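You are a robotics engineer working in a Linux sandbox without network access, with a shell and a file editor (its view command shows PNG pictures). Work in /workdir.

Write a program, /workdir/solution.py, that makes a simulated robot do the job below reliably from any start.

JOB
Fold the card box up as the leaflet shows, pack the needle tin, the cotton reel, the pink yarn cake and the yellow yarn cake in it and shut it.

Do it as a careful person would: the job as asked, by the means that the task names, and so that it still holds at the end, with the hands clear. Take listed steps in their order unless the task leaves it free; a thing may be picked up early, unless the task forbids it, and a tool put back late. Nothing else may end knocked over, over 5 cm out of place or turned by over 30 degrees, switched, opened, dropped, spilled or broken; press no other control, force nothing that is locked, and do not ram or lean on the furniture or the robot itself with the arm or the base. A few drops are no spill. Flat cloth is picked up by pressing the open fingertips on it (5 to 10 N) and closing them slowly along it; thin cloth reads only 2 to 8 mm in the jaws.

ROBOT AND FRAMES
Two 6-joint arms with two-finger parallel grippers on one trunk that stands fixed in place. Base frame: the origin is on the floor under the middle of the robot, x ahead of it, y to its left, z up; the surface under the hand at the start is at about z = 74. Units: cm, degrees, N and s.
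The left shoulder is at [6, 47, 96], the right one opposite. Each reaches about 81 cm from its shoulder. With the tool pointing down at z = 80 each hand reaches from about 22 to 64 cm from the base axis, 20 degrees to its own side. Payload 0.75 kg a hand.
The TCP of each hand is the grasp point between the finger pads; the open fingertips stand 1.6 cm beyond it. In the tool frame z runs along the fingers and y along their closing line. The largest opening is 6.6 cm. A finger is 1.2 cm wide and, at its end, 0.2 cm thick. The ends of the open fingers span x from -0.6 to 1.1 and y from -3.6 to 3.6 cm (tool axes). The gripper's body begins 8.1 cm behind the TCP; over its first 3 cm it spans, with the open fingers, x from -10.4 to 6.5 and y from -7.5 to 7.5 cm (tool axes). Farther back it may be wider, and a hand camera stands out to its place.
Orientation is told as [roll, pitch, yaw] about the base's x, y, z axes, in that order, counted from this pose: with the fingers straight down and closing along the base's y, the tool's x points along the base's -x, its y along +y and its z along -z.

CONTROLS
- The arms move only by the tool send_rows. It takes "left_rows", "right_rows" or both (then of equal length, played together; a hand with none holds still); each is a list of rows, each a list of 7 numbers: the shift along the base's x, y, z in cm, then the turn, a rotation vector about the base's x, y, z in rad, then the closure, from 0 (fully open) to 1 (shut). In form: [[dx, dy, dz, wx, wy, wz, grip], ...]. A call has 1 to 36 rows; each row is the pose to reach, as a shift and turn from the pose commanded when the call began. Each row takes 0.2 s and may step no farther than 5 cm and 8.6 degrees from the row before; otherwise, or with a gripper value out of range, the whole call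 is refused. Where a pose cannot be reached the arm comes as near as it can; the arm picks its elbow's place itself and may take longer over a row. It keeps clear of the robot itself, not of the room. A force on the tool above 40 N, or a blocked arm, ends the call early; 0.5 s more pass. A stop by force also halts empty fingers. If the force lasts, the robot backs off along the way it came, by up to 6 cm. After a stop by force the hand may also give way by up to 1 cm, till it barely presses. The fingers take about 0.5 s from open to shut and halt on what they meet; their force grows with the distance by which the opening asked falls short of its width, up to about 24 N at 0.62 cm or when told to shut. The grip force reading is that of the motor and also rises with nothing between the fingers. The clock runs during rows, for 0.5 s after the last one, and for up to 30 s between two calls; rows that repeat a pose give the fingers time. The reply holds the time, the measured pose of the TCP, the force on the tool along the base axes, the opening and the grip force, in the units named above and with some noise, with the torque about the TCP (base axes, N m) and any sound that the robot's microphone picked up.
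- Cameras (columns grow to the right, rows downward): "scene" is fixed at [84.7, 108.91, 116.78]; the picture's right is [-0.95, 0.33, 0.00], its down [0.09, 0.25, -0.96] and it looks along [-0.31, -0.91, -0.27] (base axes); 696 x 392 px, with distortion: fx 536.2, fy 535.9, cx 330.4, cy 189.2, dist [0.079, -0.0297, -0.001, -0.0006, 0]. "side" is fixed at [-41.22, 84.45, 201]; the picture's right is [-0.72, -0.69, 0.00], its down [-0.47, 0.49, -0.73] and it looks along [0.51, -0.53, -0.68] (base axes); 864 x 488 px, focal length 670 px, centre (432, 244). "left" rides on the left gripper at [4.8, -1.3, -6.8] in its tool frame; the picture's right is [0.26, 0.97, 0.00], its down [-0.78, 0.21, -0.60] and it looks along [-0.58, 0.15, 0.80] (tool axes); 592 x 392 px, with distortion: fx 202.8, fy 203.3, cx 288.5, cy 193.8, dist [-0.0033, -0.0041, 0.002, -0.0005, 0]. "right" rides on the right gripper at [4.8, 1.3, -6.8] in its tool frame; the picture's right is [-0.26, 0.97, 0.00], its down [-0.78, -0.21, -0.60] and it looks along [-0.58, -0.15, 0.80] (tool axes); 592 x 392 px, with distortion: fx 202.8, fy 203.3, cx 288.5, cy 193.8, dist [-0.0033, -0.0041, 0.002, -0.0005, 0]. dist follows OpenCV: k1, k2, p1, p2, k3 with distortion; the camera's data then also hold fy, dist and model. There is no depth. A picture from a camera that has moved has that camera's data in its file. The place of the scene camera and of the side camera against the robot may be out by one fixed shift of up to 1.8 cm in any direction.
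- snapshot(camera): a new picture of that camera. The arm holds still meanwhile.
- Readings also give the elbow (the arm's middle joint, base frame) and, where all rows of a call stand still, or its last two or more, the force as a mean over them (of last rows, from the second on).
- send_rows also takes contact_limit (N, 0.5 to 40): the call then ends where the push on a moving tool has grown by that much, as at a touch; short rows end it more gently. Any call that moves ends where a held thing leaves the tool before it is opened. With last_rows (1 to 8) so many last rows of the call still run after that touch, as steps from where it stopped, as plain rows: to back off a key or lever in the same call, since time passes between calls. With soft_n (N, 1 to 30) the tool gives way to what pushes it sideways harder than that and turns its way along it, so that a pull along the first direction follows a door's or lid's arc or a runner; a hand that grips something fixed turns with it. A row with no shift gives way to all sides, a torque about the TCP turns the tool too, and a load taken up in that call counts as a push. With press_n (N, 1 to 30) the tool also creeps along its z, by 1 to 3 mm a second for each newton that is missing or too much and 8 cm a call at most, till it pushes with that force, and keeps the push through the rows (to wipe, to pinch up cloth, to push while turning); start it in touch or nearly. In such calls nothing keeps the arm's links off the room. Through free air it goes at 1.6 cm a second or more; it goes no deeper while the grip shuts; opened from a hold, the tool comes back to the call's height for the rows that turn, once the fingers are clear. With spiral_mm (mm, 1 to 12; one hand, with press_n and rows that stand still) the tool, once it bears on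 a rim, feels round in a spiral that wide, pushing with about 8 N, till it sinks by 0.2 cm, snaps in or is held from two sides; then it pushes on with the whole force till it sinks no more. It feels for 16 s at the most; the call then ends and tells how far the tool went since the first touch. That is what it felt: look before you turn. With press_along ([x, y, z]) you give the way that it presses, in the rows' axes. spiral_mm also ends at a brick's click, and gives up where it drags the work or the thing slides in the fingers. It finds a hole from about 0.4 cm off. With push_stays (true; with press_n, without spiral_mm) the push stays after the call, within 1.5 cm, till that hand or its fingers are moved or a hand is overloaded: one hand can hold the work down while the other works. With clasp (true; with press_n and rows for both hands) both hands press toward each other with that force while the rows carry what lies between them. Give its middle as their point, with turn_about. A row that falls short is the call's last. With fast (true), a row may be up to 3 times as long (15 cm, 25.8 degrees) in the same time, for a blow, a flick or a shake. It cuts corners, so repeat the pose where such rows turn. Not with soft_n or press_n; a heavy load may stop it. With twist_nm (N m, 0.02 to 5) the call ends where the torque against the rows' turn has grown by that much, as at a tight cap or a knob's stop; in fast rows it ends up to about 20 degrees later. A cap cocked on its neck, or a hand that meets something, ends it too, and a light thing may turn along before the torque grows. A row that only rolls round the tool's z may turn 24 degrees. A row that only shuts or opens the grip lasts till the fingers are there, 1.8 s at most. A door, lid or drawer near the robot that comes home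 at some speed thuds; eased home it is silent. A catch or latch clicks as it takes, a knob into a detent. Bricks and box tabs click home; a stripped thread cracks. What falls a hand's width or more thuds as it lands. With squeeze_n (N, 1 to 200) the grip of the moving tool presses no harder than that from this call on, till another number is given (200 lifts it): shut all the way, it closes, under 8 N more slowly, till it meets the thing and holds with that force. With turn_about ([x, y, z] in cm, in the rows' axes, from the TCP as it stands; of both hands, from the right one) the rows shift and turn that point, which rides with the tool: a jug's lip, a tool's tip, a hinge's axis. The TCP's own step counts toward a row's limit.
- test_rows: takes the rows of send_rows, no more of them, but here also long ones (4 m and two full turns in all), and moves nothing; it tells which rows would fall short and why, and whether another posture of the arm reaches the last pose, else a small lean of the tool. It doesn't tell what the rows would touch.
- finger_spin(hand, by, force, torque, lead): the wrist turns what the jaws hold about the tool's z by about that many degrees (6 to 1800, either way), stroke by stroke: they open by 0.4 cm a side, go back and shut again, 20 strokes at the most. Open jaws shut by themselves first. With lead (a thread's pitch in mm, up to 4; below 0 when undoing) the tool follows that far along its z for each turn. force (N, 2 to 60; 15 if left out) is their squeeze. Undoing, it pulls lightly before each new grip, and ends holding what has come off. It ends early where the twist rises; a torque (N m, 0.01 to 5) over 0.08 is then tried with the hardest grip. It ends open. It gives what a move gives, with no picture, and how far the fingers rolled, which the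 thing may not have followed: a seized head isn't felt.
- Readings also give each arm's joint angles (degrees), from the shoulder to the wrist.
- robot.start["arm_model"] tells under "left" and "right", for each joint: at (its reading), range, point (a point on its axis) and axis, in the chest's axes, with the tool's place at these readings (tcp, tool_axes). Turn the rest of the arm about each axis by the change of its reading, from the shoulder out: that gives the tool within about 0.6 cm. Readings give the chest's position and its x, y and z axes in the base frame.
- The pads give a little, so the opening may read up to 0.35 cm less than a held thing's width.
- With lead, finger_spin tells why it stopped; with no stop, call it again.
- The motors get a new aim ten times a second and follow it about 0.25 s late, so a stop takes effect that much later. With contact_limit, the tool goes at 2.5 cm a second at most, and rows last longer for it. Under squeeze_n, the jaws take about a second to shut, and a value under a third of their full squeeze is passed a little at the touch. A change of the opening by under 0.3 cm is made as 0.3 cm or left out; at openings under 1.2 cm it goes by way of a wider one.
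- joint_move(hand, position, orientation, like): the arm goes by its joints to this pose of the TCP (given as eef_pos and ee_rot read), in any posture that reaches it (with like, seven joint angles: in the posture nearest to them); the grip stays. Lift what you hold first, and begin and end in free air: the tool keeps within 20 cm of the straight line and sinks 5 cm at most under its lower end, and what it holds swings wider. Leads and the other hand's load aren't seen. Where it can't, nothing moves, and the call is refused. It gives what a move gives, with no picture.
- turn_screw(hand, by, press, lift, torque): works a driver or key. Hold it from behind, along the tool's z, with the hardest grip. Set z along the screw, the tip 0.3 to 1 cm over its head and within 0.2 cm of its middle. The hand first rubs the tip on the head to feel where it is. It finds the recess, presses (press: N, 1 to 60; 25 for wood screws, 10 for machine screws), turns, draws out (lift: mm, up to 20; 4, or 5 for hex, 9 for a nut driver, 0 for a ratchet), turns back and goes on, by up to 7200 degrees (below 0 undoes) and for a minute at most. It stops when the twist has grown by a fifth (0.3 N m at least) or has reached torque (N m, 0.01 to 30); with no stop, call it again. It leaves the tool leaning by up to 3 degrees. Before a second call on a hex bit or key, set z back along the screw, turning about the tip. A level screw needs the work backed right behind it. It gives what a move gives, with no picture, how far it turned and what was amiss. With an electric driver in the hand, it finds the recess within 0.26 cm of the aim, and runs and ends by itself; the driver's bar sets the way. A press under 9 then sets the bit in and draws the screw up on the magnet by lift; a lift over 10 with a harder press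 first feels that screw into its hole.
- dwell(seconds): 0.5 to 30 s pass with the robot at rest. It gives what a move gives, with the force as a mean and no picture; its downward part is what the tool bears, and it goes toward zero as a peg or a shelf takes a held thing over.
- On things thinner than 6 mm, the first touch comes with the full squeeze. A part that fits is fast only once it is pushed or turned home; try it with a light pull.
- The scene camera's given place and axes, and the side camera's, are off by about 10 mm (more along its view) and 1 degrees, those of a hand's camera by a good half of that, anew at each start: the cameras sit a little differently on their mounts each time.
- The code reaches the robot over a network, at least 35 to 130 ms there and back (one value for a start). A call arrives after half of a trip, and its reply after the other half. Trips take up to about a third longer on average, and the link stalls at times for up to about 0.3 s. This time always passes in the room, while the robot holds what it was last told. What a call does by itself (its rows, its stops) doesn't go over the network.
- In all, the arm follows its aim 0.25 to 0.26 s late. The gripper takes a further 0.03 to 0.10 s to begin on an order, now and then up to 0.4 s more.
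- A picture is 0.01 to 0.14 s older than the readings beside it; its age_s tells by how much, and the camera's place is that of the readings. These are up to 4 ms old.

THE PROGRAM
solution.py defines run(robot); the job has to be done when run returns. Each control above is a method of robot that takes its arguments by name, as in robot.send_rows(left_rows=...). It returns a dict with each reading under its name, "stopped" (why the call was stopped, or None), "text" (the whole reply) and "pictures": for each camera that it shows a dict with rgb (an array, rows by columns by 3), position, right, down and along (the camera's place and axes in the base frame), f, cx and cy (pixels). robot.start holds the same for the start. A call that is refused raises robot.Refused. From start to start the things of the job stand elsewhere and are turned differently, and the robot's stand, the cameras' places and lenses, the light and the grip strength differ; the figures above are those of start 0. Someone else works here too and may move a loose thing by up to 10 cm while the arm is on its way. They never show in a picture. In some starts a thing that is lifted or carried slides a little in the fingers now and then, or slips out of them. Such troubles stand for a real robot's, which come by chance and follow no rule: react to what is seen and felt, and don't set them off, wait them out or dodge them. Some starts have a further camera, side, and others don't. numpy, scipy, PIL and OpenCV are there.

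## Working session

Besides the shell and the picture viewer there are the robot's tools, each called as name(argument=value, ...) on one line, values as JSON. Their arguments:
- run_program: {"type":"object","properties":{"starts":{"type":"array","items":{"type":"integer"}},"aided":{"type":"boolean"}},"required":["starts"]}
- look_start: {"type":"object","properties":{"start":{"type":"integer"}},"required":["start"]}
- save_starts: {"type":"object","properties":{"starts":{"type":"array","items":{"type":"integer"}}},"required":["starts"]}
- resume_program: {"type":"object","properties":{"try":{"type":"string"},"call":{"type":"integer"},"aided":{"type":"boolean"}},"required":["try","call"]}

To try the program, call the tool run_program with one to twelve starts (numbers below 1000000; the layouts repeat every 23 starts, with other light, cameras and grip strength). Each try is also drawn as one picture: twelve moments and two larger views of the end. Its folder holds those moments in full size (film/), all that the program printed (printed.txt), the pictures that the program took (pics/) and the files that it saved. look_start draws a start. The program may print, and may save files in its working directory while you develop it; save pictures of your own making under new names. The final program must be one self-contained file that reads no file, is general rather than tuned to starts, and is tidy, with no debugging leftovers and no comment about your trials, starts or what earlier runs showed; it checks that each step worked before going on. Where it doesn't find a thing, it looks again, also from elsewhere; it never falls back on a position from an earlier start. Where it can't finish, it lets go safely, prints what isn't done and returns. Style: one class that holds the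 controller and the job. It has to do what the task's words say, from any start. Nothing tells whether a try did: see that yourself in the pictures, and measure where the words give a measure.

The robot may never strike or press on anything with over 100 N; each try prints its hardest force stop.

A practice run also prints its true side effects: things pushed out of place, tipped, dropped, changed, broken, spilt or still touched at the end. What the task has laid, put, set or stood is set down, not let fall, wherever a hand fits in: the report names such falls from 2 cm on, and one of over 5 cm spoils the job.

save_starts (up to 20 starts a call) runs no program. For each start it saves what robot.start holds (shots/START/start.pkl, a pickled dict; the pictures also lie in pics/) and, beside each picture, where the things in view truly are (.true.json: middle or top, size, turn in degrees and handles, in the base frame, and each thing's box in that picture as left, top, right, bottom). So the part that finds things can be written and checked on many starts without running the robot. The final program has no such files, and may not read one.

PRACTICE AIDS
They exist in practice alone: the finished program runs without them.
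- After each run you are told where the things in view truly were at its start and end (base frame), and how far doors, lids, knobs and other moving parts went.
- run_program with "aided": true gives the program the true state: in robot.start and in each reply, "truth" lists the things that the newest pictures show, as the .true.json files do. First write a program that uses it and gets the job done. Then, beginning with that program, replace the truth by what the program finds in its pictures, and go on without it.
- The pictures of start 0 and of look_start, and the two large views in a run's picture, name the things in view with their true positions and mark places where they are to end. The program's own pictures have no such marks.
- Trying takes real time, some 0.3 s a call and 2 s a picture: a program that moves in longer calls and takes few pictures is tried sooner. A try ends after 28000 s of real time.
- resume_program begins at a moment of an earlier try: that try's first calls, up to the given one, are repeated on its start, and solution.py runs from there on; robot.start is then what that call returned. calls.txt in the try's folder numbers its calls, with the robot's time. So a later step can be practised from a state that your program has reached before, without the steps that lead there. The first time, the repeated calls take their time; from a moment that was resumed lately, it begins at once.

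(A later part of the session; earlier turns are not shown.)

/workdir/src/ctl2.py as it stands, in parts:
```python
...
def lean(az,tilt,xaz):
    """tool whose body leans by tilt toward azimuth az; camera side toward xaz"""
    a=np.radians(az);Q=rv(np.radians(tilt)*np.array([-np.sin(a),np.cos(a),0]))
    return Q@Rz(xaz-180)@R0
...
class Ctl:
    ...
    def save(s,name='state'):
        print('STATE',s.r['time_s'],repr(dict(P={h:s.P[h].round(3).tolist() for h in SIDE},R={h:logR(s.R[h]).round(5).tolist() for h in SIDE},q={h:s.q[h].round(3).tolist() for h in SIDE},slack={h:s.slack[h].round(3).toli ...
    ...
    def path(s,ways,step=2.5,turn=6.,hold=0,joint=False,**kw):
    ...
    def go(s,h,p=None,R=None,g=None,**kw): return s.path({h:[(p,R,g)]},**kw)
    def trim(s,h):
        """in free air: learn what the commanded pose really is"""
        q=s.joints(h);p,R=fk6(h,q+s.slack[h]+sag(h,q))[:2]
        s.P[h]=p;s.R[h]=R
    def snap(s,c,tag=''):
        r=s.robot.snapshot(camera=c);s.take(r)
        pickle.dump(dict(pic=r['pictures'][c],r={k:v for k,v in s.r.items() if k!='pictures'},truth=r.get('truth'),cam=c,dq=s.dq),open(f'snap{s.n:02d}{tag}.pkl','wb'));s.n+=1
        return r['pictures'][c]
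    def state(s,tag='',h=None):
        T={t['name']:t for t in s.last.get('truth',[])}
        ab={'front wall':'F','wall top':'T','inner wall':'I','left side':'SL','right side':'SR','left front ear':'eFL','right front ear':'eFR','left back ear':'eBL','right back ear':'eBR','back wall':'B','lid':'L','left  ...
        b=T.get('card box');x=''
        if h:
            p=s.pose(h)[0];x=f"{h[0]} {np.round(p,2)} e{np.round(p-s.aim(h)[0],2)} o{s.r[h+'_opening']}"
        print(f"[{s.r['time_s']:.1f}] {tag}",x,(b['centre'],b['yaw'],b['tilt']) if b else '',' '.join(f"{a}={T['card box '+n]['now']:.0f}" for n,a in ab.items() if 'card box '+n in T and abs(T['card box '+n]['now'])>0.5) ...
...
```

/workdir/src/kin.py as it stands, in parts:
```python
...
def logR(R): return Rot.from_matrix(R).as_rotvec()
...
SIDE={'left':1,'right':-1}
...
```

View /workdir/v/a.png

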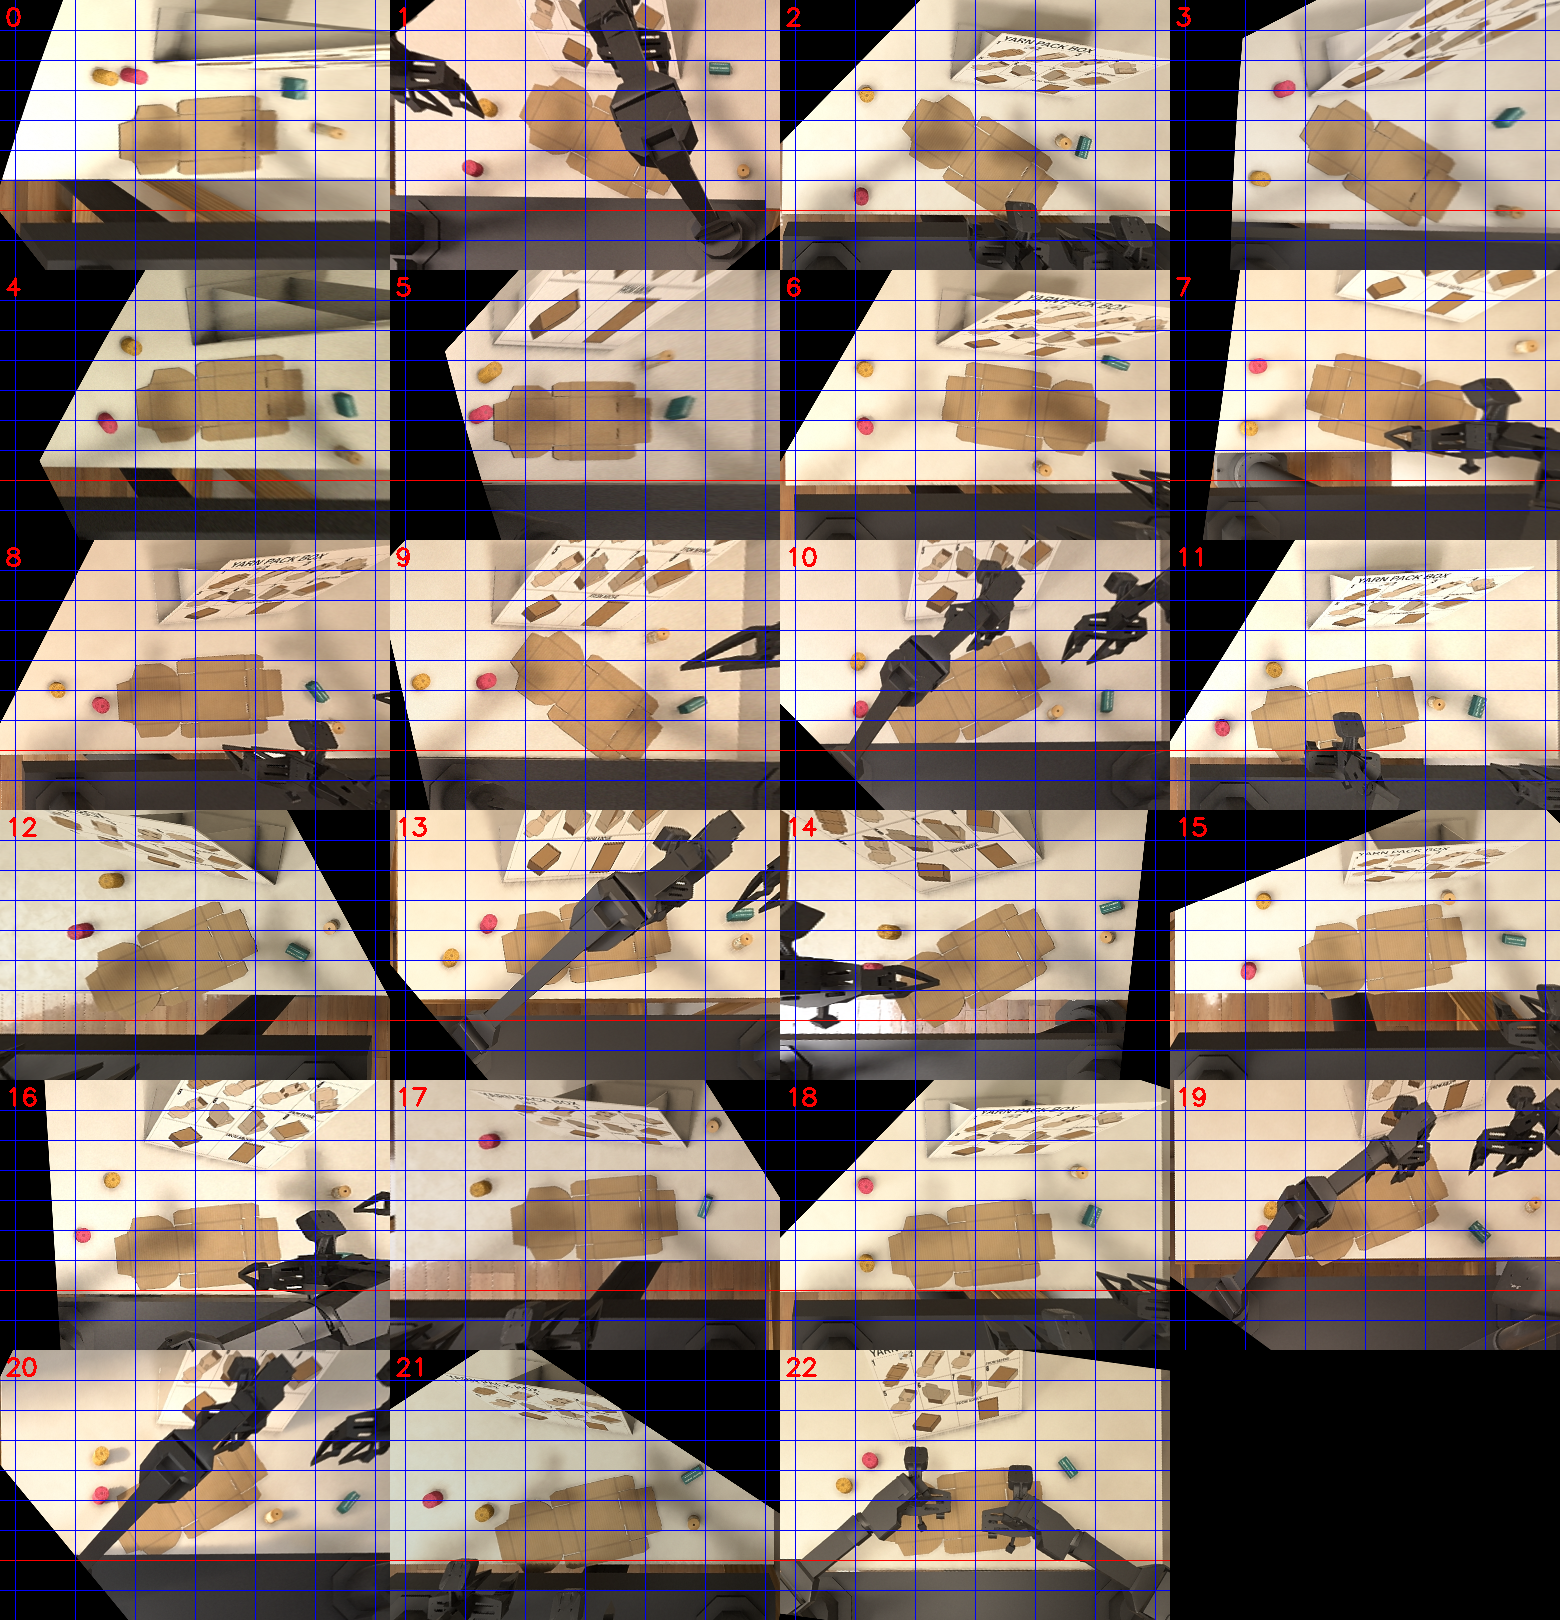

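View /workdir/v/b.png

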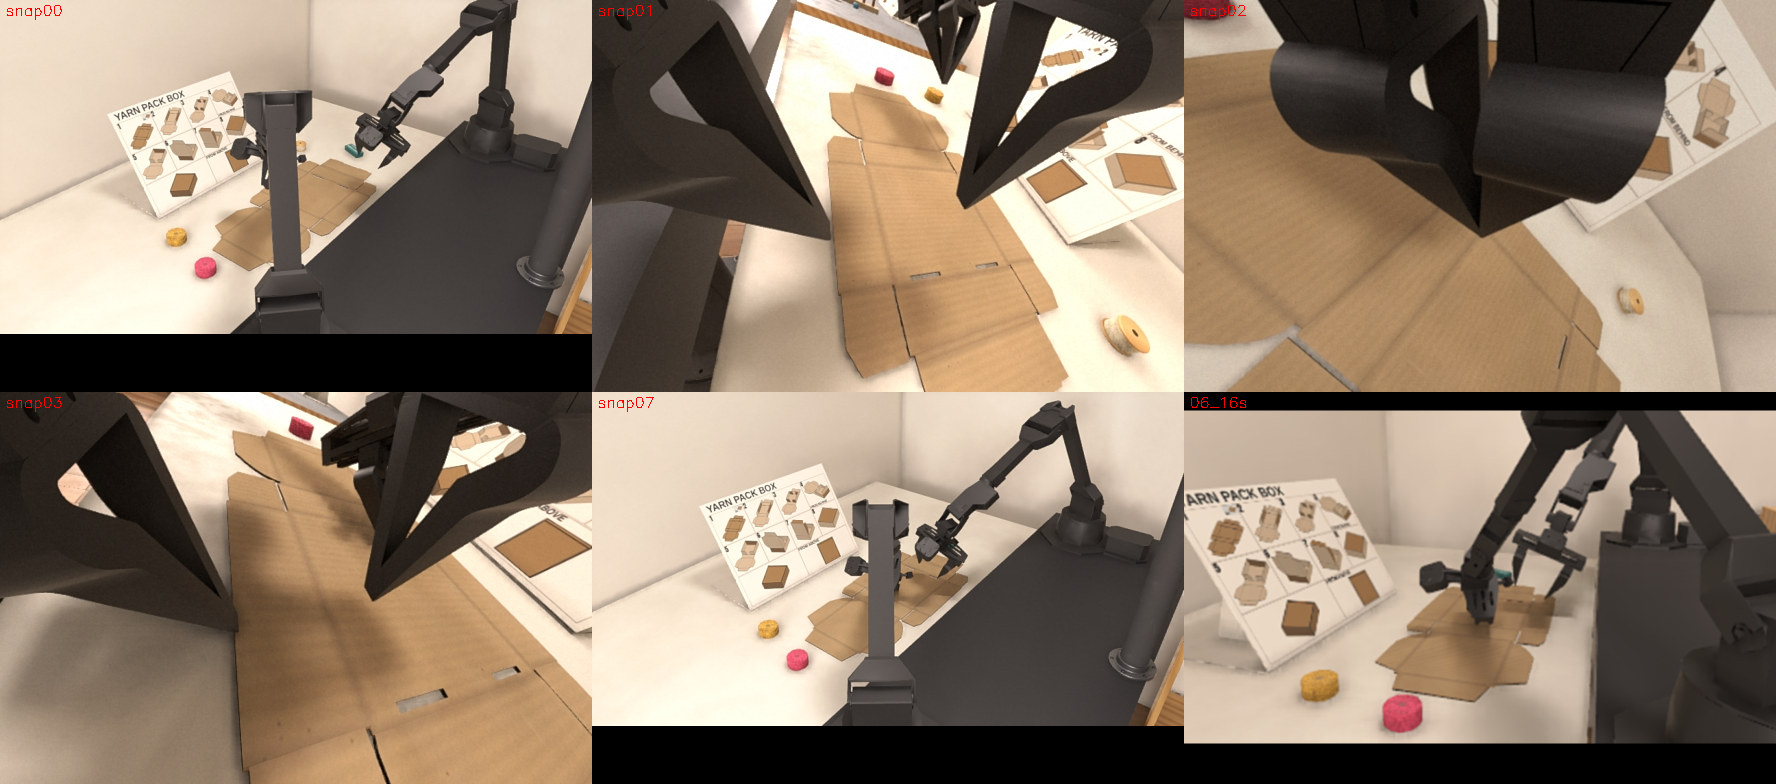

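```bash
cd /workdir && ls && ls runs && cat src/kin.py && cat src/cam.py && cat src/ctl2.py && cat src/e5.py && cat mk.sh && cat mont.py
```

```text
ba.py
cal.pkl
cal.py
cal2.py
db.py
db2.py
db3.py
edge.py
fing.py
geo.py
mk.sh
mont.py
outline.pkl
pics
rect.py
runs
shots
solution.py
src
start0
summ.py
v
003_start0
004_start0
005_start5
006_start22
006_start5
007_start5
007_start9
008_start5
import numpy as np, cv2, pickle
from scipy.spatial.transform import Rotation as Rot
R0=np.diag([-1.,1,-1])
def rpy(a): return Rot.from_euler('xyz',a,degrees=True).as_matrix()@R0
def rv(w): return Rot.from_rotvec(w).as_matrix()
def logR(R): return Rot.from_matrix(R).as_rotvec()
def unit(v):
    v=np.array(v,float); return v/np.linalg.norm(v)
def Rz(d): return rv([0,0,np.radians(d)])
def Ry(d): return rv([0,np.radians(d),0])
def Rx(d): return rv([np.radians(d),0,0])
def frame(z,y):
    z=unit(z); y=np.array(y,float); y=unit(y-z*(y@z)); return np.column_stack([np.cross(y,z),y,z])
def fk(model,q,chest=(0,0,96.)):
    R=np.eye(3);t=np.zeros(3)
    for a,p,ax,qi in zip(model['at'],model['point'],model['axis'],q):
        Ri=rv(np.radians(qi-a)*np.array(ax)); p=np.array(p)
        t=t+R@(p-Ri@p); R=R@Ri
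    return R@np.array(model['tcp'])+t+chest, R@np.array(model['tool_axes']).T

SIDE={'left':1,'right':-1}
L1=np.hypot(5.95,30);A1=np.degrees(np.arctan2(5.95,30))
def fk6(h,q):
    """q: six joint angles (reading without the fixed third)."""
    s=-SIDE[h]
    B=Rz(s*q[0]);U=B@Ry(q[1]);F=U@Ry(q[2])
    e=np.array([6,47*SIDE[h],96.])+U@[5.95,0,30];w=e+F@[0,0,30]
    R=F@Rz(s*q[3])@Ry(q[4])@Rz(s*q[5])
    return w+R[:,2]*19.98,R,e,w
def ik6(h,p,R,flip=False):
    s=-SIDE[h]
    w=np.array(p)-R[:,2]*19.98-[6,47*SIDE[h],96.]
    az=np.degrees(np.arctan2(w[1],w[0]));r=np.hypot(w[0],w[1]);d=np.hypot(r,w[2])
    c=(d*d-L1*L1-900)/(60*L1)
    if abs(c)>1: return None
    b=np.arccos(c)
    u=np.degrees(np.arctan2(r,w[2])-np.arctan2(30*np.sin(b),L1+30*np.cos(b)))
    q2=u-A1;q4=np.degrees(b)+A1
    M=(Rz(az)@Ry(q2+q4)).T@R
    q6=np.degrees(np.arccos(np.clip(M[2,2],-1,1)))
    q5=np.degrees(np.arctan2(M[1,2],M[0,2]));q7=np.degrees(np.arctan2(M[2,1],-M[2,0]))
    if flip: q6=-q6;q5=(q5+360)%360-180;q7=(q7+360)%360-180
    return np.array([s*az,q2,q4,s*q5,q6,s*q7])
LO=np.array([-175,-104,2,-175,-105,-175]);HI=np.array([175,70,178,175,126,175])
def margin(h,p,R):
    q=ik6(h,p,R)
    if q is None: return -99
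    return min((q-LO).min(),(HI-q).min())

class Cam:
    def __init__(s,pic,R=None,p=None):
        s.rgb=pic['rgb'];s.p=np.array(pic['position'],float) if p is None else p
        if R is None:
            u,_,v=np.linalg.svd(np.column_stack([pic['right'],pic['down'],pic['along']]));R=u@v
        s.R=R;s.f=np.array([pic['f'],pic.get('fy',pic['f'])]);s.c=np.array([pic['cx'],pic['cy']]);s.d=np.array(pic.get('dist',np.zeros(5)),float)
    def px(s,X):
        return s.lens((np.asarray(X,float)-s.p)@s.R)
    def lens(s,Y):
        z=np.maximum(Y[...,2],1e-3);x=Y[...,0]/z;y=Y[...,1]/z
        r=np.minimum(x*x+y*y,4.);k1,k2,p1,p2,k3=s.d;g=1+r*(k1+r*(k2+r*k3))
        return np.stack([x*g+2*p1*x*y+p2*(r+2*x*x),y*g+p1*(r+2*y*y)+2*p2*x*y],-1)*s.f+s.c
    def ray(s,uv):
        K=np.array([[s.f[0],0,s.c[0]],[0,s.f[1],s.c[1]],[0,0,1]])
        n=cv2.undistortPoints(np.asarray(uv,float).reshape(-1,1,2),K,s.d).reshape(-1,2)
        return np.column_stack([n,np.ones(len(n))])@s.R.T
    def on(s,uv,z):
        d=s.ray(uv);return s.p+d*((z-s.p[2])/d[:,2])[:,None]

BAND=np.array([0.26,0.54,0.42,0.1,0.1,0.22])
TIP=np.array([0.36,0,1.63])
def sag(h,q):
    p,R,e,w=fk6(h,q);s=-SIDE[h];B=Rz(s*q[0]);F=B@Ry(q[1]+q[2]);G=F@Rz(s*q[3])
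    sh=np.array([6,47*SIDE[h],96]);t=lambda ax,v:np.cross(v,[0,0,-1])@ax
    y=B[:,1];z=R[:,2]
    return -np.array([0,t(y,e-sh)/30*1.05+t(y,w-e)/30*0.35+0.15*t(y,z),t(y,w-e)/30*0.72+0.1*t(y,z),0.33*t(s*F[:,2],z),0.33*t(G[:,1],z),0])
def tool(z,x):
    z=unit(z);x=np.array(x,float);x=unit(x-z*(x@z));return np.column_stack([x,np.cross(z,x),z])
def lean(az,tilt,xaz):
    """tool whose body leans by tilt toward azimuth az; camera side toward xaz"""
    a=np.radians(az);Q=rv(np.radians(tilt)*np.array([-np.sin(a),np.cos(a),0]))
    return Q@Rz(xaz-180)@R0
KNOWN={5:{'left':[0.3,-0.63,1.0,0.05,-1.34,-3.51],'right':[0.47,-0.11,0.19,-0.81,-0.7,0.45]},
       22:{'left':[-0.87,-0.24,0.3,2.05,0.23,-2.87],'right':[-1.72,-0.11,-0.15,3.09,1.35,0.88]}}
class Ctl:
    def __init__(s,robot,known=5):
        s.robot=robot;s.r=robot.start;s.n=0;s.T={};s.take(s.r)
        s.dq={h:np.array(KNOWN[known][h]) for h in SIDE}
        s.G={h:1-s.r[h+'_opening']/6.6 for h in SIDE}
        s.P={};s.R={};s.slack={};s.q={}
        for h in SIDE:
            q=s.joints(h);s.q[h]=q;s.slack[h]=np.zeros(6)
            s.P[h],s.R[h]=fk6(h,q+sag(h,q))[:2]
        s.setbox()
    def save(s,name='state'):
        print('STATE',s.r['time_s'],repr(dict(P={h:s.P[h].round(3).tolist() for h in SIDE},R={h:logR(s.R[h]).round(5).tolist() for h in SIDE},q={h:s.q[h].round(3).tolist() for h in SIDE},slack={h:s.slack[h].round(3).tolist() for h in SIDE},G={h:float(s.G[h]) for h in SIDE})))
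    def load(s,d):
        for h in SIDE: s.P[h]=np.array(d['P'][h]);s.R[h]=rv(d['R'][h]);s.q[h]=np.array(d['q'][h]);s.slack[h]=np.array(d['slack'][h]);s.G[h]=d['G'][h]
    def take(s,r):
        if 'left_eef_pos' in r: s.r=r
        for t in r.get('truth',[]): s.T[t['name']]=t
        s.last=r
    def setbox(s):
        T={t['name']:t for t in s.last['truth']};b=T['card box'];c=np.array(b['centre']);ys=[]
        for n,k in(('front wall',-1),('back wall',1),('left side',0),('right side',0)):
            t=T.get('card box '+n)
            if t:
                v=np.array(t['pivot'])-c;a=np.degrees(np.arctan2(v[1],v[0]))-{'front wall':-90,'back wall':90,'left side':180,'right side':0}[n];ys.append((a-b['yaw']+180)%360-180)
        s.yaw=b['yaw']+np.clip(np.mean(ys) if ys else 0,-.5,.5);s.B=Rz(s.yaw);s.o=np.array([c[0],c[1],74.])
    def joints(s,h):
        q=np.delete(s.r[h+'_joint angles'],2)
        q2=ik6(h,s.r[h+'_eef_pos'],rpy(s.r[h+'_ee_rot']))
        return q2 if q2 is not None and np.abs(q2-q).max()<1 else q
    def pose(s,h):
        """true tip pose in the box frame"""
        p,R=fk6(h,s.joints(h)+s.dq[h])[:2];return s.B.T@(p+R@TIP-s.o),s.B.T@R
    def aim(s,h):
        p,R=fk6(h,s.q[h]+s.dq[h])[:2];return s.B.T@(p+R@TIP-s.o),s.B.T@R
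    def solve(s,h,p,R):
        R=s.B@R;q=ik6(h,s.B@p+s.o-R@TIP,R)
        if q is None: raise Exception(f'unreachable {h} {p}')
        q=q-s.dq[h]
        if (q<LO+1).any() or (q>HI-1).any(): raise Exception(f'limit {h} {p} {q}')
        return q
    def path(s,ways,step=2.5,turn=6.,hold=0,joint=False,**kw):
        cur={h:s.aim(h)+(s.G[h],) for h in ways};qs={h:[] for h in ways}
        for i in range(len(next(iter(ways.values())))):
            nxt={h:tuple(c if v is None else v for c,v in zip(cur[h],ways[h][i])) for h in ways}
            nxt={h:(np.array(v[0],float),v[1],v[2]) for h,v in nxt.items()}
            k=1
            for h in ways:
                k=max(k,int(np.ceil(np.linalg.norm(nxt[h][0]-cur[h][0])/step-1e-3)),int(np.ceil(np.degrees(np.linalg.norm(logR(nxt[h][1]@cur[h][1].T)))/turn)))
                if joint: k=max(k,int(np.abs(s.solve(h,*nxt[h][:2])-s.solve(h,*cur[h][:2])).max()/4.5)+1)
            for h in ways:
                w=logR(nxt[h][1]@cur[h][1].T)
                for j in range(1,k+1):
                    f=j/k;g=cur[h][2]+(nxt[h][2]-cur[h][2])*f
                    if joint: q=s.solve(h,*cur[h][:2])*(1-f)+f*s.solve(h,*nxt[h][:2])
                    else: q=s.solve(h,cur[h][0]+(nxt[h][0]-cur[h][0])*f,rv(w*f)@cur[h][1])
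                    qs[h].append((q,g))
            cur=nxt
        for h in ways: qs[h]+=[qs[h][-1]]*hold
        for a in range(0,len(qs[h]),36):
            args={}
            for h in ways:
                rows=[]
                for q,g in qs[h][a:a+36]:
                    s.slack[h]=np.clip(s.slack[h]+4*(q-s.q[h]),-BAND,BAND);s.q[h]=q
                    p,R=fk6(h,q+s.slack[h]+sag(h,q))[:2]
                    rows.append([*map(float,p-s.P[h]),*map(float,logR(R@s.R[h].T)),float(np.clip(g,0,1))])
                args[h+'_rows']=rows;s.P[h],s.R[h],s.G[h]=p,R,g
            r=s.robot.send_rows(**args,**kw);s.take(r)
            odd=[l for l in r['text'].split('\n') if not l.startswith(('time_s','left_','right_','chest','left joints allow','right joints allow','stops so far'))]
            if odd: print('  !!',odd)
            if r['stopped'] or 'out of reach' in r['text']:
                for h in ways:
                    s.q[h]=s.joints(h);s.P[h],s.R[h]=fk6(h,s.q[h])[:2];s.slack[h]*=0
                return False
        return True
    def go(s,h,p=None,R=None,g=None,**kw): return s.path({h:[(p,R,g)]},**kw)
    def trim(s,h):
        """in free air: learn what the commanded pose really is"""
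        q=s.joints(h);p,R=fk6(h,q+s.slack[h]+sag(h,q))[:2]
        s.P[h]=p;s.R[h]=R
    def snap(s,c,tag=''):
        r=s.robot.snapshot(camera=c);s.take(r)
        pickle.dump(dict(pic=r['pictures'][c],r={k:v for k,v in s.r.items() if k!='pictures'},truth=r.get('truth'),cam=c,dq=s.dq),open(f'snap{s.n:02d}{tag}.pkl','wb'));s.n+=1
        return r['pictures'][c]
    def state(s,tag='',h=None):
        T={t['name']:t for t in s.last.get('truth',[])}
        ab={'front wall':'F','wall top':'T','inner wall':'I','left side':'SL','right side':'SR','left front ear':'eFL','right front ear':'eFR','left back ear':'eBL','right back ear':'eBR','back wall':'B','lid':'L','left lid wing':'WL','right lid wing':'WR','lid flap':'Fl'}
        b=T.get('card box');x=''
        if h:
            p=s.pose(h)[0];x=f"{h[0]} {np.round(p,2)} e{np.round(p-s.aim(h)[0],2)} o{s.r[h+'_opening']}"
        print(f"[{s.r['time_s']:.1f}] {tag}",x,(b['centre'],b['yaw'],b['tilt']) if b else '',' '.join(f"{a}={T['card box '+n]['now']:.0f}" for n,a in ab.items() if 'card box '+n in T and abs(T['card box '+n]['now'])>0.5))
np.set_printoptions(precision=2,suppress=True,linewidth=200)
def run(robot):
    c=Ctl(robot);L,R='left','right'
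    Rh=lean(110,35,200);Rs=lean(180,20,270)
    c.path({L:[([0,12,12],Rh,1)],R:[([-12,-8,12],Rs,0)]},joint=True);c.state('',L);c.state('',R)
    for h in SIDE:c.trim(h)
    c.snap('side');c.snap(R);c.snap(L)
    c.go(L,[1,4,2]);c.state('',L);c.go(L,[1,4,-0.7],step=1);c.state('hold',L)
    off=Rs[:,1]*3.3*np.sign(Rs[2,1])   # from the lower finger to the middle
    c.go(R,np.array([-14.5,-4,2])+off);c.state('',R);print(off)
    c.go(R,np.array([-14.5,-4,-0.1])+off,step=0.7);c.state('',R)
    c.go(R,np.array([-13.0,-4,0])+off,step=0.4);c.state('',R);c.snap(R)
    for a in(5,10,20,30,45,60,75,90):
        r=4.85 if a<25 else 4.2
        c.go(R,np.array([-8.15-r*np.cos(np.radians(a)),-4,r*np.sin(np.radians(a))])+off,step=0.4);c.state(str(a),R)
        if a in(20,60,90): c.snap(R)
    c.snap('side')
    c.go(R,np.array([-14,-4,4.2])+off,step=1);c.state('',R)
    for i in range(3): c.take(robot.dwell(seconds=3));c.state()
    c.snap(R);c.snap(L);c.save()
#!/bin/bash
cat src/kin.py src/ctl2.py "$@" > solution.py
import sys,cv2,numpy as np,glob,pickle
# usage: mont.py out cols scale files...
out,cols,sc=sys.argv[1],int(sys.argv[2]),float(sys.argv[3])
ims=[]
for f in sys.argv[4:]:
    if f.endswith('.pkl'):
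        d=pickle.load(open(f,'rb'));im=d['pic']['rgb'][:,:,::-1];hand=d['cam'] in('left','right')
    else: im=cv2.imread(f);hand=f.endswith(('_left.png','_right.png'))
    if hand: im=im[::-1,::-1]
    im=cv2.resize(im,(int(592*sc),int(392*sc)) if hand else (int(592*sc),int(592*sc*im.shape[0]/im.shape[1])),interpolation=cv2.INTER_CUBIC if sc>1 else cv2.INTER_AREA)
    o=np.zeros((int(392*sc),int(592*sc),3),np.uint8);o[:im.shape[0]]=im[:o.shape[0]]
    cv2.putText(o,f.split('/')[-1][:-4],(5,15),0,0.5,(0,0,255),1);ims.append(o)
while len(ims)%cols: ims.append(ims[0]*0)
cv2.imwrite(out,np.vstack([np.hstack(ims[i:i+cols]) for i in range(0,len(ims),cols)]))
```

View /workdir/start0/pics/000_side.png

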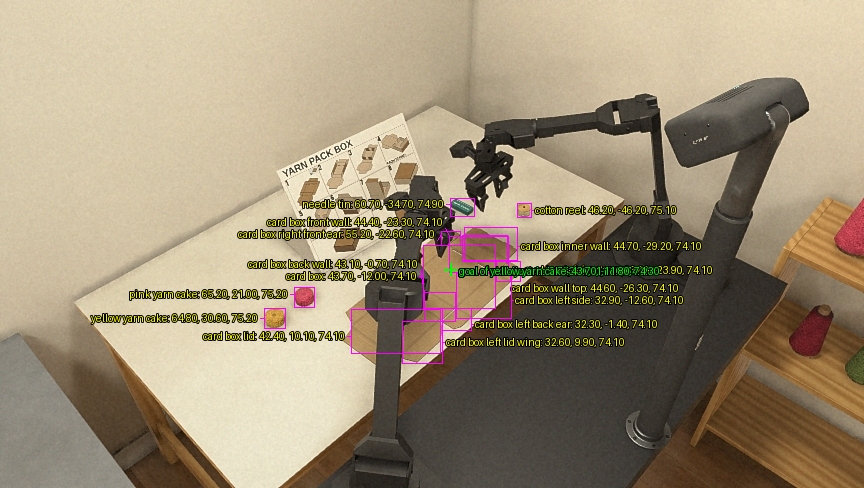

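```bash
cd /workdir && cat summ.py; python3 summ.py 2>/dev/null | head -40; ls v | head -80; cat runs/008_start5/printed.txt | head -40; ls runs/008_start5
```

```text
import json,glob,pickle
for s in range(23):
    T={}
    for f in glob.glob(f'shots/{s}/pics/*.true.json'):
        for t in json.load(open(f))['things']:
            T[t['name']]=t
    d=pickle.load(open(f'shots/{s}/start.pkl','rb'))
    print(s,[k for k in d if k in('scene','side','left','right')],d['left_eef_pos'],d['right_eef_pos'],d['chest position'])
    for n,t in T.items():
        if 'moves' not in t: print('   ',n,t.get('centre',t.get('top')),t['size'],t['yaw'])
    if s<2:
        for n,t in T.items():
            if 'moves' in t: print('   ',{k:v for k,v in t.items() if k!='box'})
0 [] [34.73, 6.3, 98.87] [40.33, -21.79, 96.56] [0.0, -0.02, 95.99]
    card box [43.7, -12.0, 74.1] [16.3, 17.3, 0.3] 3.0
    needle tin [60.7, -34.7, 74.9] [7.0, 3.0, 1.8] 4.0
    card box inside [43.7, -11.8, 74.3] [13.6, 13.6] 3.0
    cotton reel [46.2, -46.2, 75.1] [4.0, 4.0, 2.3] 86.0
    pink yarn cake [65.2, 21.0, 75.2] [4.8, 4.8, 2.4] 3.0
    yellow yarn cake [64.8, 30.6, 75.2] [4.8, 4.8, 2.4] 90.0
    {'name': 'card box front wall', 'centre': [44.4, -23.3, 74.1], 'moves': 'turns', 'axis': [-1.0, -0.06, 0.0], 'pivot': [44.2, -20.6, 74.1], 'now': -0.0, 'shut_open': [90.0, 0.0]}
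    {'name': 'card box wall top', 'centre': [44.6, -26.3, 74.1], 'moves': 'turns', 'axis': [-1.0, -0.06, 0.0], 'pivot': [44.6, -25.9, 74.1], 'now': -0.0, 'shut_open': [90.0, 0.0]}
    {'name': 'card box left front ear', 'centre': [33.6, -23.9, 74.1], 'handles': [[34.8, -26.1, 74.1]], 'moves': 'turns', 'axis': [-1.0, -0.06, 0.0], 'pivot': [33.4, -20.9, 74.1], 'now': -0.0, 'shut_open': [90.0, 0.0]}
    {'name': 'card box inner wall', 'centre': [44.7, -29.2, 74.1], 'handles': [[44.9, -31.0, 74.1]], 'moves': 'turns', 'axis': [-1.0, -0.06, 0.0], 'pivot': [44.6, -26.6, 74.1], 'now': -0.0, 'shut_open': [90.0, 0.0]}
    {'name': 'card box left lid wing', 'centre': [32.6, 9.9, 74.1], 'handles': [[30.9, 11.0, 74.1]], 'moves': 'turns', 'axis': [-0.06, 1.0, 0.0], 'pivot': [34.7, 9.7, 74.1], 'now': 0.0, 'shut_open': [90.0, 0.0]}
    {'name': 'card box left side', 'centre': [32.9, -12.6, 74.1], 'moves': 'turns', 'axis': [-0.06, 1.0, 0.0], 'pivot': [35.6, -12.5, 74.1], 'now': -0.0, 'shut_open': [90.0, 0.0]}
    {'name': 'card box left back ear', 'centre': [32.3, -1.4, 74.1], 'handles': [[33.2, 0.9, 74.1]], 'moves': 'turns', 'axis': [1.0, 0.06, 0.0], 'pivot': [32.4, -4.3, 74.1], 'now': 0.0, 'shut_open': [90.0, 0.0]}
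    {'name': 'card box lid', 'centre': [42.4, 10.1, 74.1], 'moves': 'turns', 'axis': [1.0, 0.06, 0.0], 'pivot': [42.9, 1.9, 74.1], 'now': 0.0, 'shut_open': [90.0, 0.0]}
    {'name': 'card box right front ear', 'centre': [55.2, -22.6, 74.1], 'handles': [[54.9, -24.9, 74.1]], 'moves': 'turns', 'axis': [-1.0, -0.06, 0.0], 'pivot': [55.1, -19.6, 74.1], 'now': -0.0, 'shut_open': [90.0, 0.0]}
    {'name': 'card box back wall', 'centre': [43.1, -0.7, 74.1], 'moves': 'turns', 'axis': [1.0, 0.06, 0.0], 'pivot': [43.2, -3.3, 74.1], 'now': -0.0, 'shut_open': [90.0, 0.0]}
1 [] [28.44, 5.08, 106.33] [42.22, -31.11, 96.64] [-0.03, -0.02, 96.0]
    card box [37.2, -12.1, 74.1] [16.3, 17.3, 0.3] -26.0
    needle tin [63.1, -44.8, 74.9] [7.0, 3.0, 1.8] 88.0
    card box inside [37.2, -12.0, 74.3] [13.6, 13.6] -26.0
    cotton reel [29.6, -52.9, 75.1] [4.0, 4.0, 2.3] 71.0
    pink yarn cake [29.4, 35.9, 75.2] [4.8, 4.8, 2.4] -159.0
    yellow yarn cake [49.1, 31.1, 75.2] [4.8, 4.8, 2.4] 105.0
    {'name': 'card box right front ear', 'centre': [41.9, -27.0, 74.1], 'handles': [[40.5, -28.8, 74.1]], 'moves': 'turns', 'axis': [-0.9, 0.44, 0.0], 'pivot': [43.2, -24.4, 74.1], 'now': -0.0, 'shut_open': [90.0, 0.0]}
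    {'name': 'card box wall top', 'centre': [30.8, -25.0, 74.1], 'moves': 'turns', 'axis': [-0.9, 0.44, 0.0], 'pivot': [31.0, -24.7, 74.1], 'now': -0.0, 'shut_open': [90.0, 0.0]}
    {'name': 'card box inner wall', 'centre': [29.5, -27.6, 74.1], 'handles': [[28.7, -29.2, 74.1]], 'moves': 'turns', 'axis': [-0.9, 0.44, 0.0], 'pivot': [30.7, -25.3, 74.1], 'now': -0.0, 'shut_open': [90.0, 0.0]}
    {'name': 'card box front wall', 'centre': [32.2, -22.3, 74.1], 'moves': 'turns', 'axis': [-0.9, 0.44, 0.0], 'pivot': [33.3, -19.9, 74.1], 'now': -0.0, 'shut_open': [90.0, 0.0]}
    {'name': 'card box right side', 'centre': [46.9, -16.9, 74.1], 'moves': 'turns', 'axis': [-0.44, -0.9, 0.0], 'pivot': [44.5, -15.7, 74.1], 'now': -0.0, 'shut_open': [90.0, 0.0]}
    {'name': 'card box left back ear', 'centre': [32.4, 2.7, 74.1], 'handles': [[34.4, 4.3, 74.1]], 'moves': 'turns', 'axis': [0.9, -0.44, 0.0], 'pivot': [31.1, 0.1, 74.1], 'now': 0.0, 'shut_open': [90.0, 0.0]}
    {'name': 'card box left front ear', 'centre': [22.5, -17.5, 74.1], 'handles': [[22.4, -19.9, 74.1]], 'moves': 'turns', 'axis': [-0.9, 0.44, 0.0], 'pivot': [23.7, -14.8, 74.1], 'now': -0.0, 'shut_open': [90.0, 0.0]}
    {'name': 'card box left lid wing', 'centre': [38.3, 12.3, 74.1], 'handles': [[37.4, 14.2, 74.1]], 'moves': 'turns', 'axis': [0.44, 0.9, 0.0], 'pivot': [40.0, 11.1, 74.1], 'now': 0.0, 'shut_open': [90.0, 0.0]}
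    {'name': 'card box right back ear', 'centre': [51.8, -6.8, 74.1], 'handles': [[52.4, -4.6, 74.1]], 'moves': 'turns', 'axis': [0.9, -0.44, 0.0], 'pivot': [50.6, -9.5, 74.1], 'now': 0.0, 'shut_open': [90.0, 0.0]}
    {'name': 'card box left side', 'centre': [27.5, -7.3, 74.1], 'moves': 'turns', 'axis': [0.44, 0.9, 0.0], 'pivot': [29.9, -8.5, 74.1], 'now': -0.0, 'shut_open': [90.0, 0.0]}
2 [] [34.32, 8.14, 101.5] [32.52, -13.87, 100.96] [0.02, -0.01, 96.0]
    card box [33.6, -9.8, 74.1] [16.3, 17.3, 0.3] -33.0
    needle tin [41.6, -38.2, 74.9] [7.0, 3.0, 1.8] 164.0
    card box inside [33.7, -9.7, 74.3] [13.6, 13.6] -33.0
    cotton reel [43.4, -31.2, 75.1] [4.0, 4.0, 2.3] 33.0
    pink yarn cake [24.9, 36.3, 75.2] [4.8, 4.8, 2.4] 159.0
a.png
all_left0.png
all_left1.png
all_right0.png
all_right1.png
all_scene0.png
all_scene1.png
all_side0.png
all_side1.png
b.png
top.png
[3.8]  l [-0.06 12.01 11.98] e[-0.06  0.01 -0.02] o0.0 ([39.2, -5.4, 74.1], 1.0, 0) 
[3.8]  r [-12.1   -8.01  11.87] e[-0.1  -0.01 -0.13] o6.59 ([39.2, -5.4, 74.1], 1.0, 0) 
[5.8]  l [1.   4.02 2.07] e[-0.    0.02  0.07] o0.0 ([39.2, -5.4, 74.1], 1.0, 0) 
[7.0] hold l [1.39 3.6  0.41] e[ 0.39 -0.4   1.11] o0.0 ([39.5, -5.8, 74.1], 1.0, 0) 
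[8.3]  r [-11.4   -3.98   3.28] e[-0.    0.02  0.15] o6.59 ([39.5, -5.9, 74.1], 1.0, 0) 
[ 3.1  -0.    1.13]
  !! ["right hand out of reach, approached as far as the arm can: row 2 (row 2: the arm would meet the robot's body; short by 0.6 cm and 0.0 degrees)"]
[9.3]  r [-11.29  -3.75   2.49] e[0. 0. 0.] o6.59 ([39.5, -5.9, 74.1], 1.0, 0) 
[10.8]  r [-9.84 -3.49  1.63] e[0.06 0.51 0.5 ] o6.59 ([39.5, -5.9, 74.1], 1.0, 0) 
[11.9] 5 r [-9.77 -3.49  1.83] e[0.11 0.51 0.27] o6.59 ([39.5, -5.9, 74.1], 1.0, 0) 
[12.8] 10 r [-9.72 -3.45  2.25] e[0.11 0.55 0.27] o6.59 ([39.5, -5.9, 74.1], 1.0, 0) 
[14.0] 20 r [-9.55 -3.54  2.97] e[0.06 0.46 0.18] o6.59 ([39.6, -5.9, 74.1], 1.0, 0) 
[15.2] 30 r [-8.64 -3.52  3.45] e[0.05 0.48 0.22] o6.59 ([39.6, -5.9, 74.1], 1.0, 0) 
[16.3] 45 r [-7.95 -3.6   4.3 ] e[0.07 0.4  0.2 ] o6.59 ([39.6, -5.9, 74.1], 1.0, 0) 
[17.5] 60 r [-7.05 -3.51  4.98] e[0.1  0.49 0.22] o6.59 ([39.6, -5.9, 74.1], 1.0, 0) 
[18.7] 75 r [-6.07 -3.56  5.39] e[0.06 0.44 0.2 ] o6.59 ([39.6, -6.0, 74.1], 1.0, 0) 
[19.8] 90 r [-4.98 -3.46  5.83] e[0.07 0.54 0.5 ] o6.59 ([39.6, -6.0, 74.1], 1.0, 0) 
[21.7]  r [-10.86  -3.65   5.55] e[0.03 0.35 0.22] o6.59 ([39.6, -6.0, 74.1], 1.0, 0) 
[25.3]   ([39.6, -6.0, 74.1], 1.0, 0) 
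[28.9]   ([39.6, -6.1, 74.1], 1.0, 0) 
[32.4]   ([39.6, -6.1, 74.1], 1.0, 0) 
STATE 32.4 {'P': {'left': [40.627, -1.327, 75.73], 'right': [27.998, -9.065, 81.96]}, 'R': {'left': [-0.59889, 2.83949, -0.94258], 'right': [-2.02154, 2.01301, -0.3344]}, 'q': {'left': [50.376, 47.761, 86.422, 41.836, 17.076, 37.464], 'right': [67.807, 26.285, 107.217, -27.541, 42.099, -2.619]}, 'slack': {'left': [0.26, 0.54, -0.42, 0.1, -0.1, -0.22], 'right': [0.26, -0.54, 0.42, -0.1, 0.057, 0.22]}, 'G': {'left': 1.0, 'right': 0.0}}
calls.txt
film
film.png
pics
printed.txt
snap00.pkl
snap01.pkl
snap02.pkl
snap03.pkl
snap04.pkl
snap05.pkl
snap06.pkl
snap07.pkl
snap08.pkl
snap09.pkl
solution.py
```

View /workdir/start0/pics/000_scene.png

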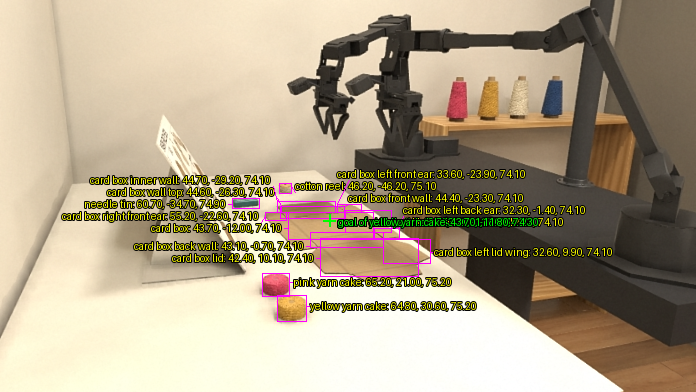

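```bash
cd /workdir && cat > src/e6.py <<'EOF'
def run(robot):
    c=Ctl(robot);L,R='left','right'
    Rh=lean(100,30,190);Rs=lean(270,40,270+180)
    c.path({L:[([0,8,12],Rh,1)],R:[([-10.5,-18,10],Rs,1)]},joint=True);c.state('',L);c.state('',R)
    for h in SIDE:c.trim(h)
    # keep-out map
    P,Rr=c.P[R].copy(),c.R[R].copy()
    def test(p,Rt,g):
        R1=Rt;w=logR(R1@Rr.T)
        rows=[[*map(float,np.array([38,-20,88])-P),*map(float,w),g],[*map(float,np.array(p)-P),*map(float,w),g]]
        return robot.test_rows(right_rows=rows)
    r=test([20,-10,76],lean(0,0,0),1);print(r['text'])
    for g in(1,0):
      for nm,Rt in(('cam +x',lean(0,0,0)),('cam -x',lean(0,0,180)),('cam -y',lean(0,0,270)),('cam+x lean30-y',lean(270,30,0)),('cam-x lean30-y',lean(270,30,180)),('cam-x lean20-x',lean(180,20,180)),('cam-y lean20-x',lean(180,20,270))):
        out=[]
        for y in(-10,-22):
            lo,hi=14.,36.
            for i in range(5):
                m=(lo+hi)/2
                t=test([m,y,75.7],Rt,g)['text']
                if 'body' in t: lo=m
                else: hi=m
            out.append(hi)
        print(g,nm,out)
    c.go(L,[0,3,2]);c.go(L,[0,3,-0.3],step=1);c.state('hold',L)
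    c.go(R,[-10.5,-16,2]);c.go(R,[-10.5,-16,-0.1],step=0.7);c.state('',R)
    for y in(-14.6,-14.2,-13.8,-13.4,-13,-12,-11):
        c.go(R,[-10.5,y,-0.1],step=0.4);c.state('',R)
    c.snap(R);c.snap('side')
    c.save()
EOF
./mk.sh src/e6.py
```

```text
(no output)
```

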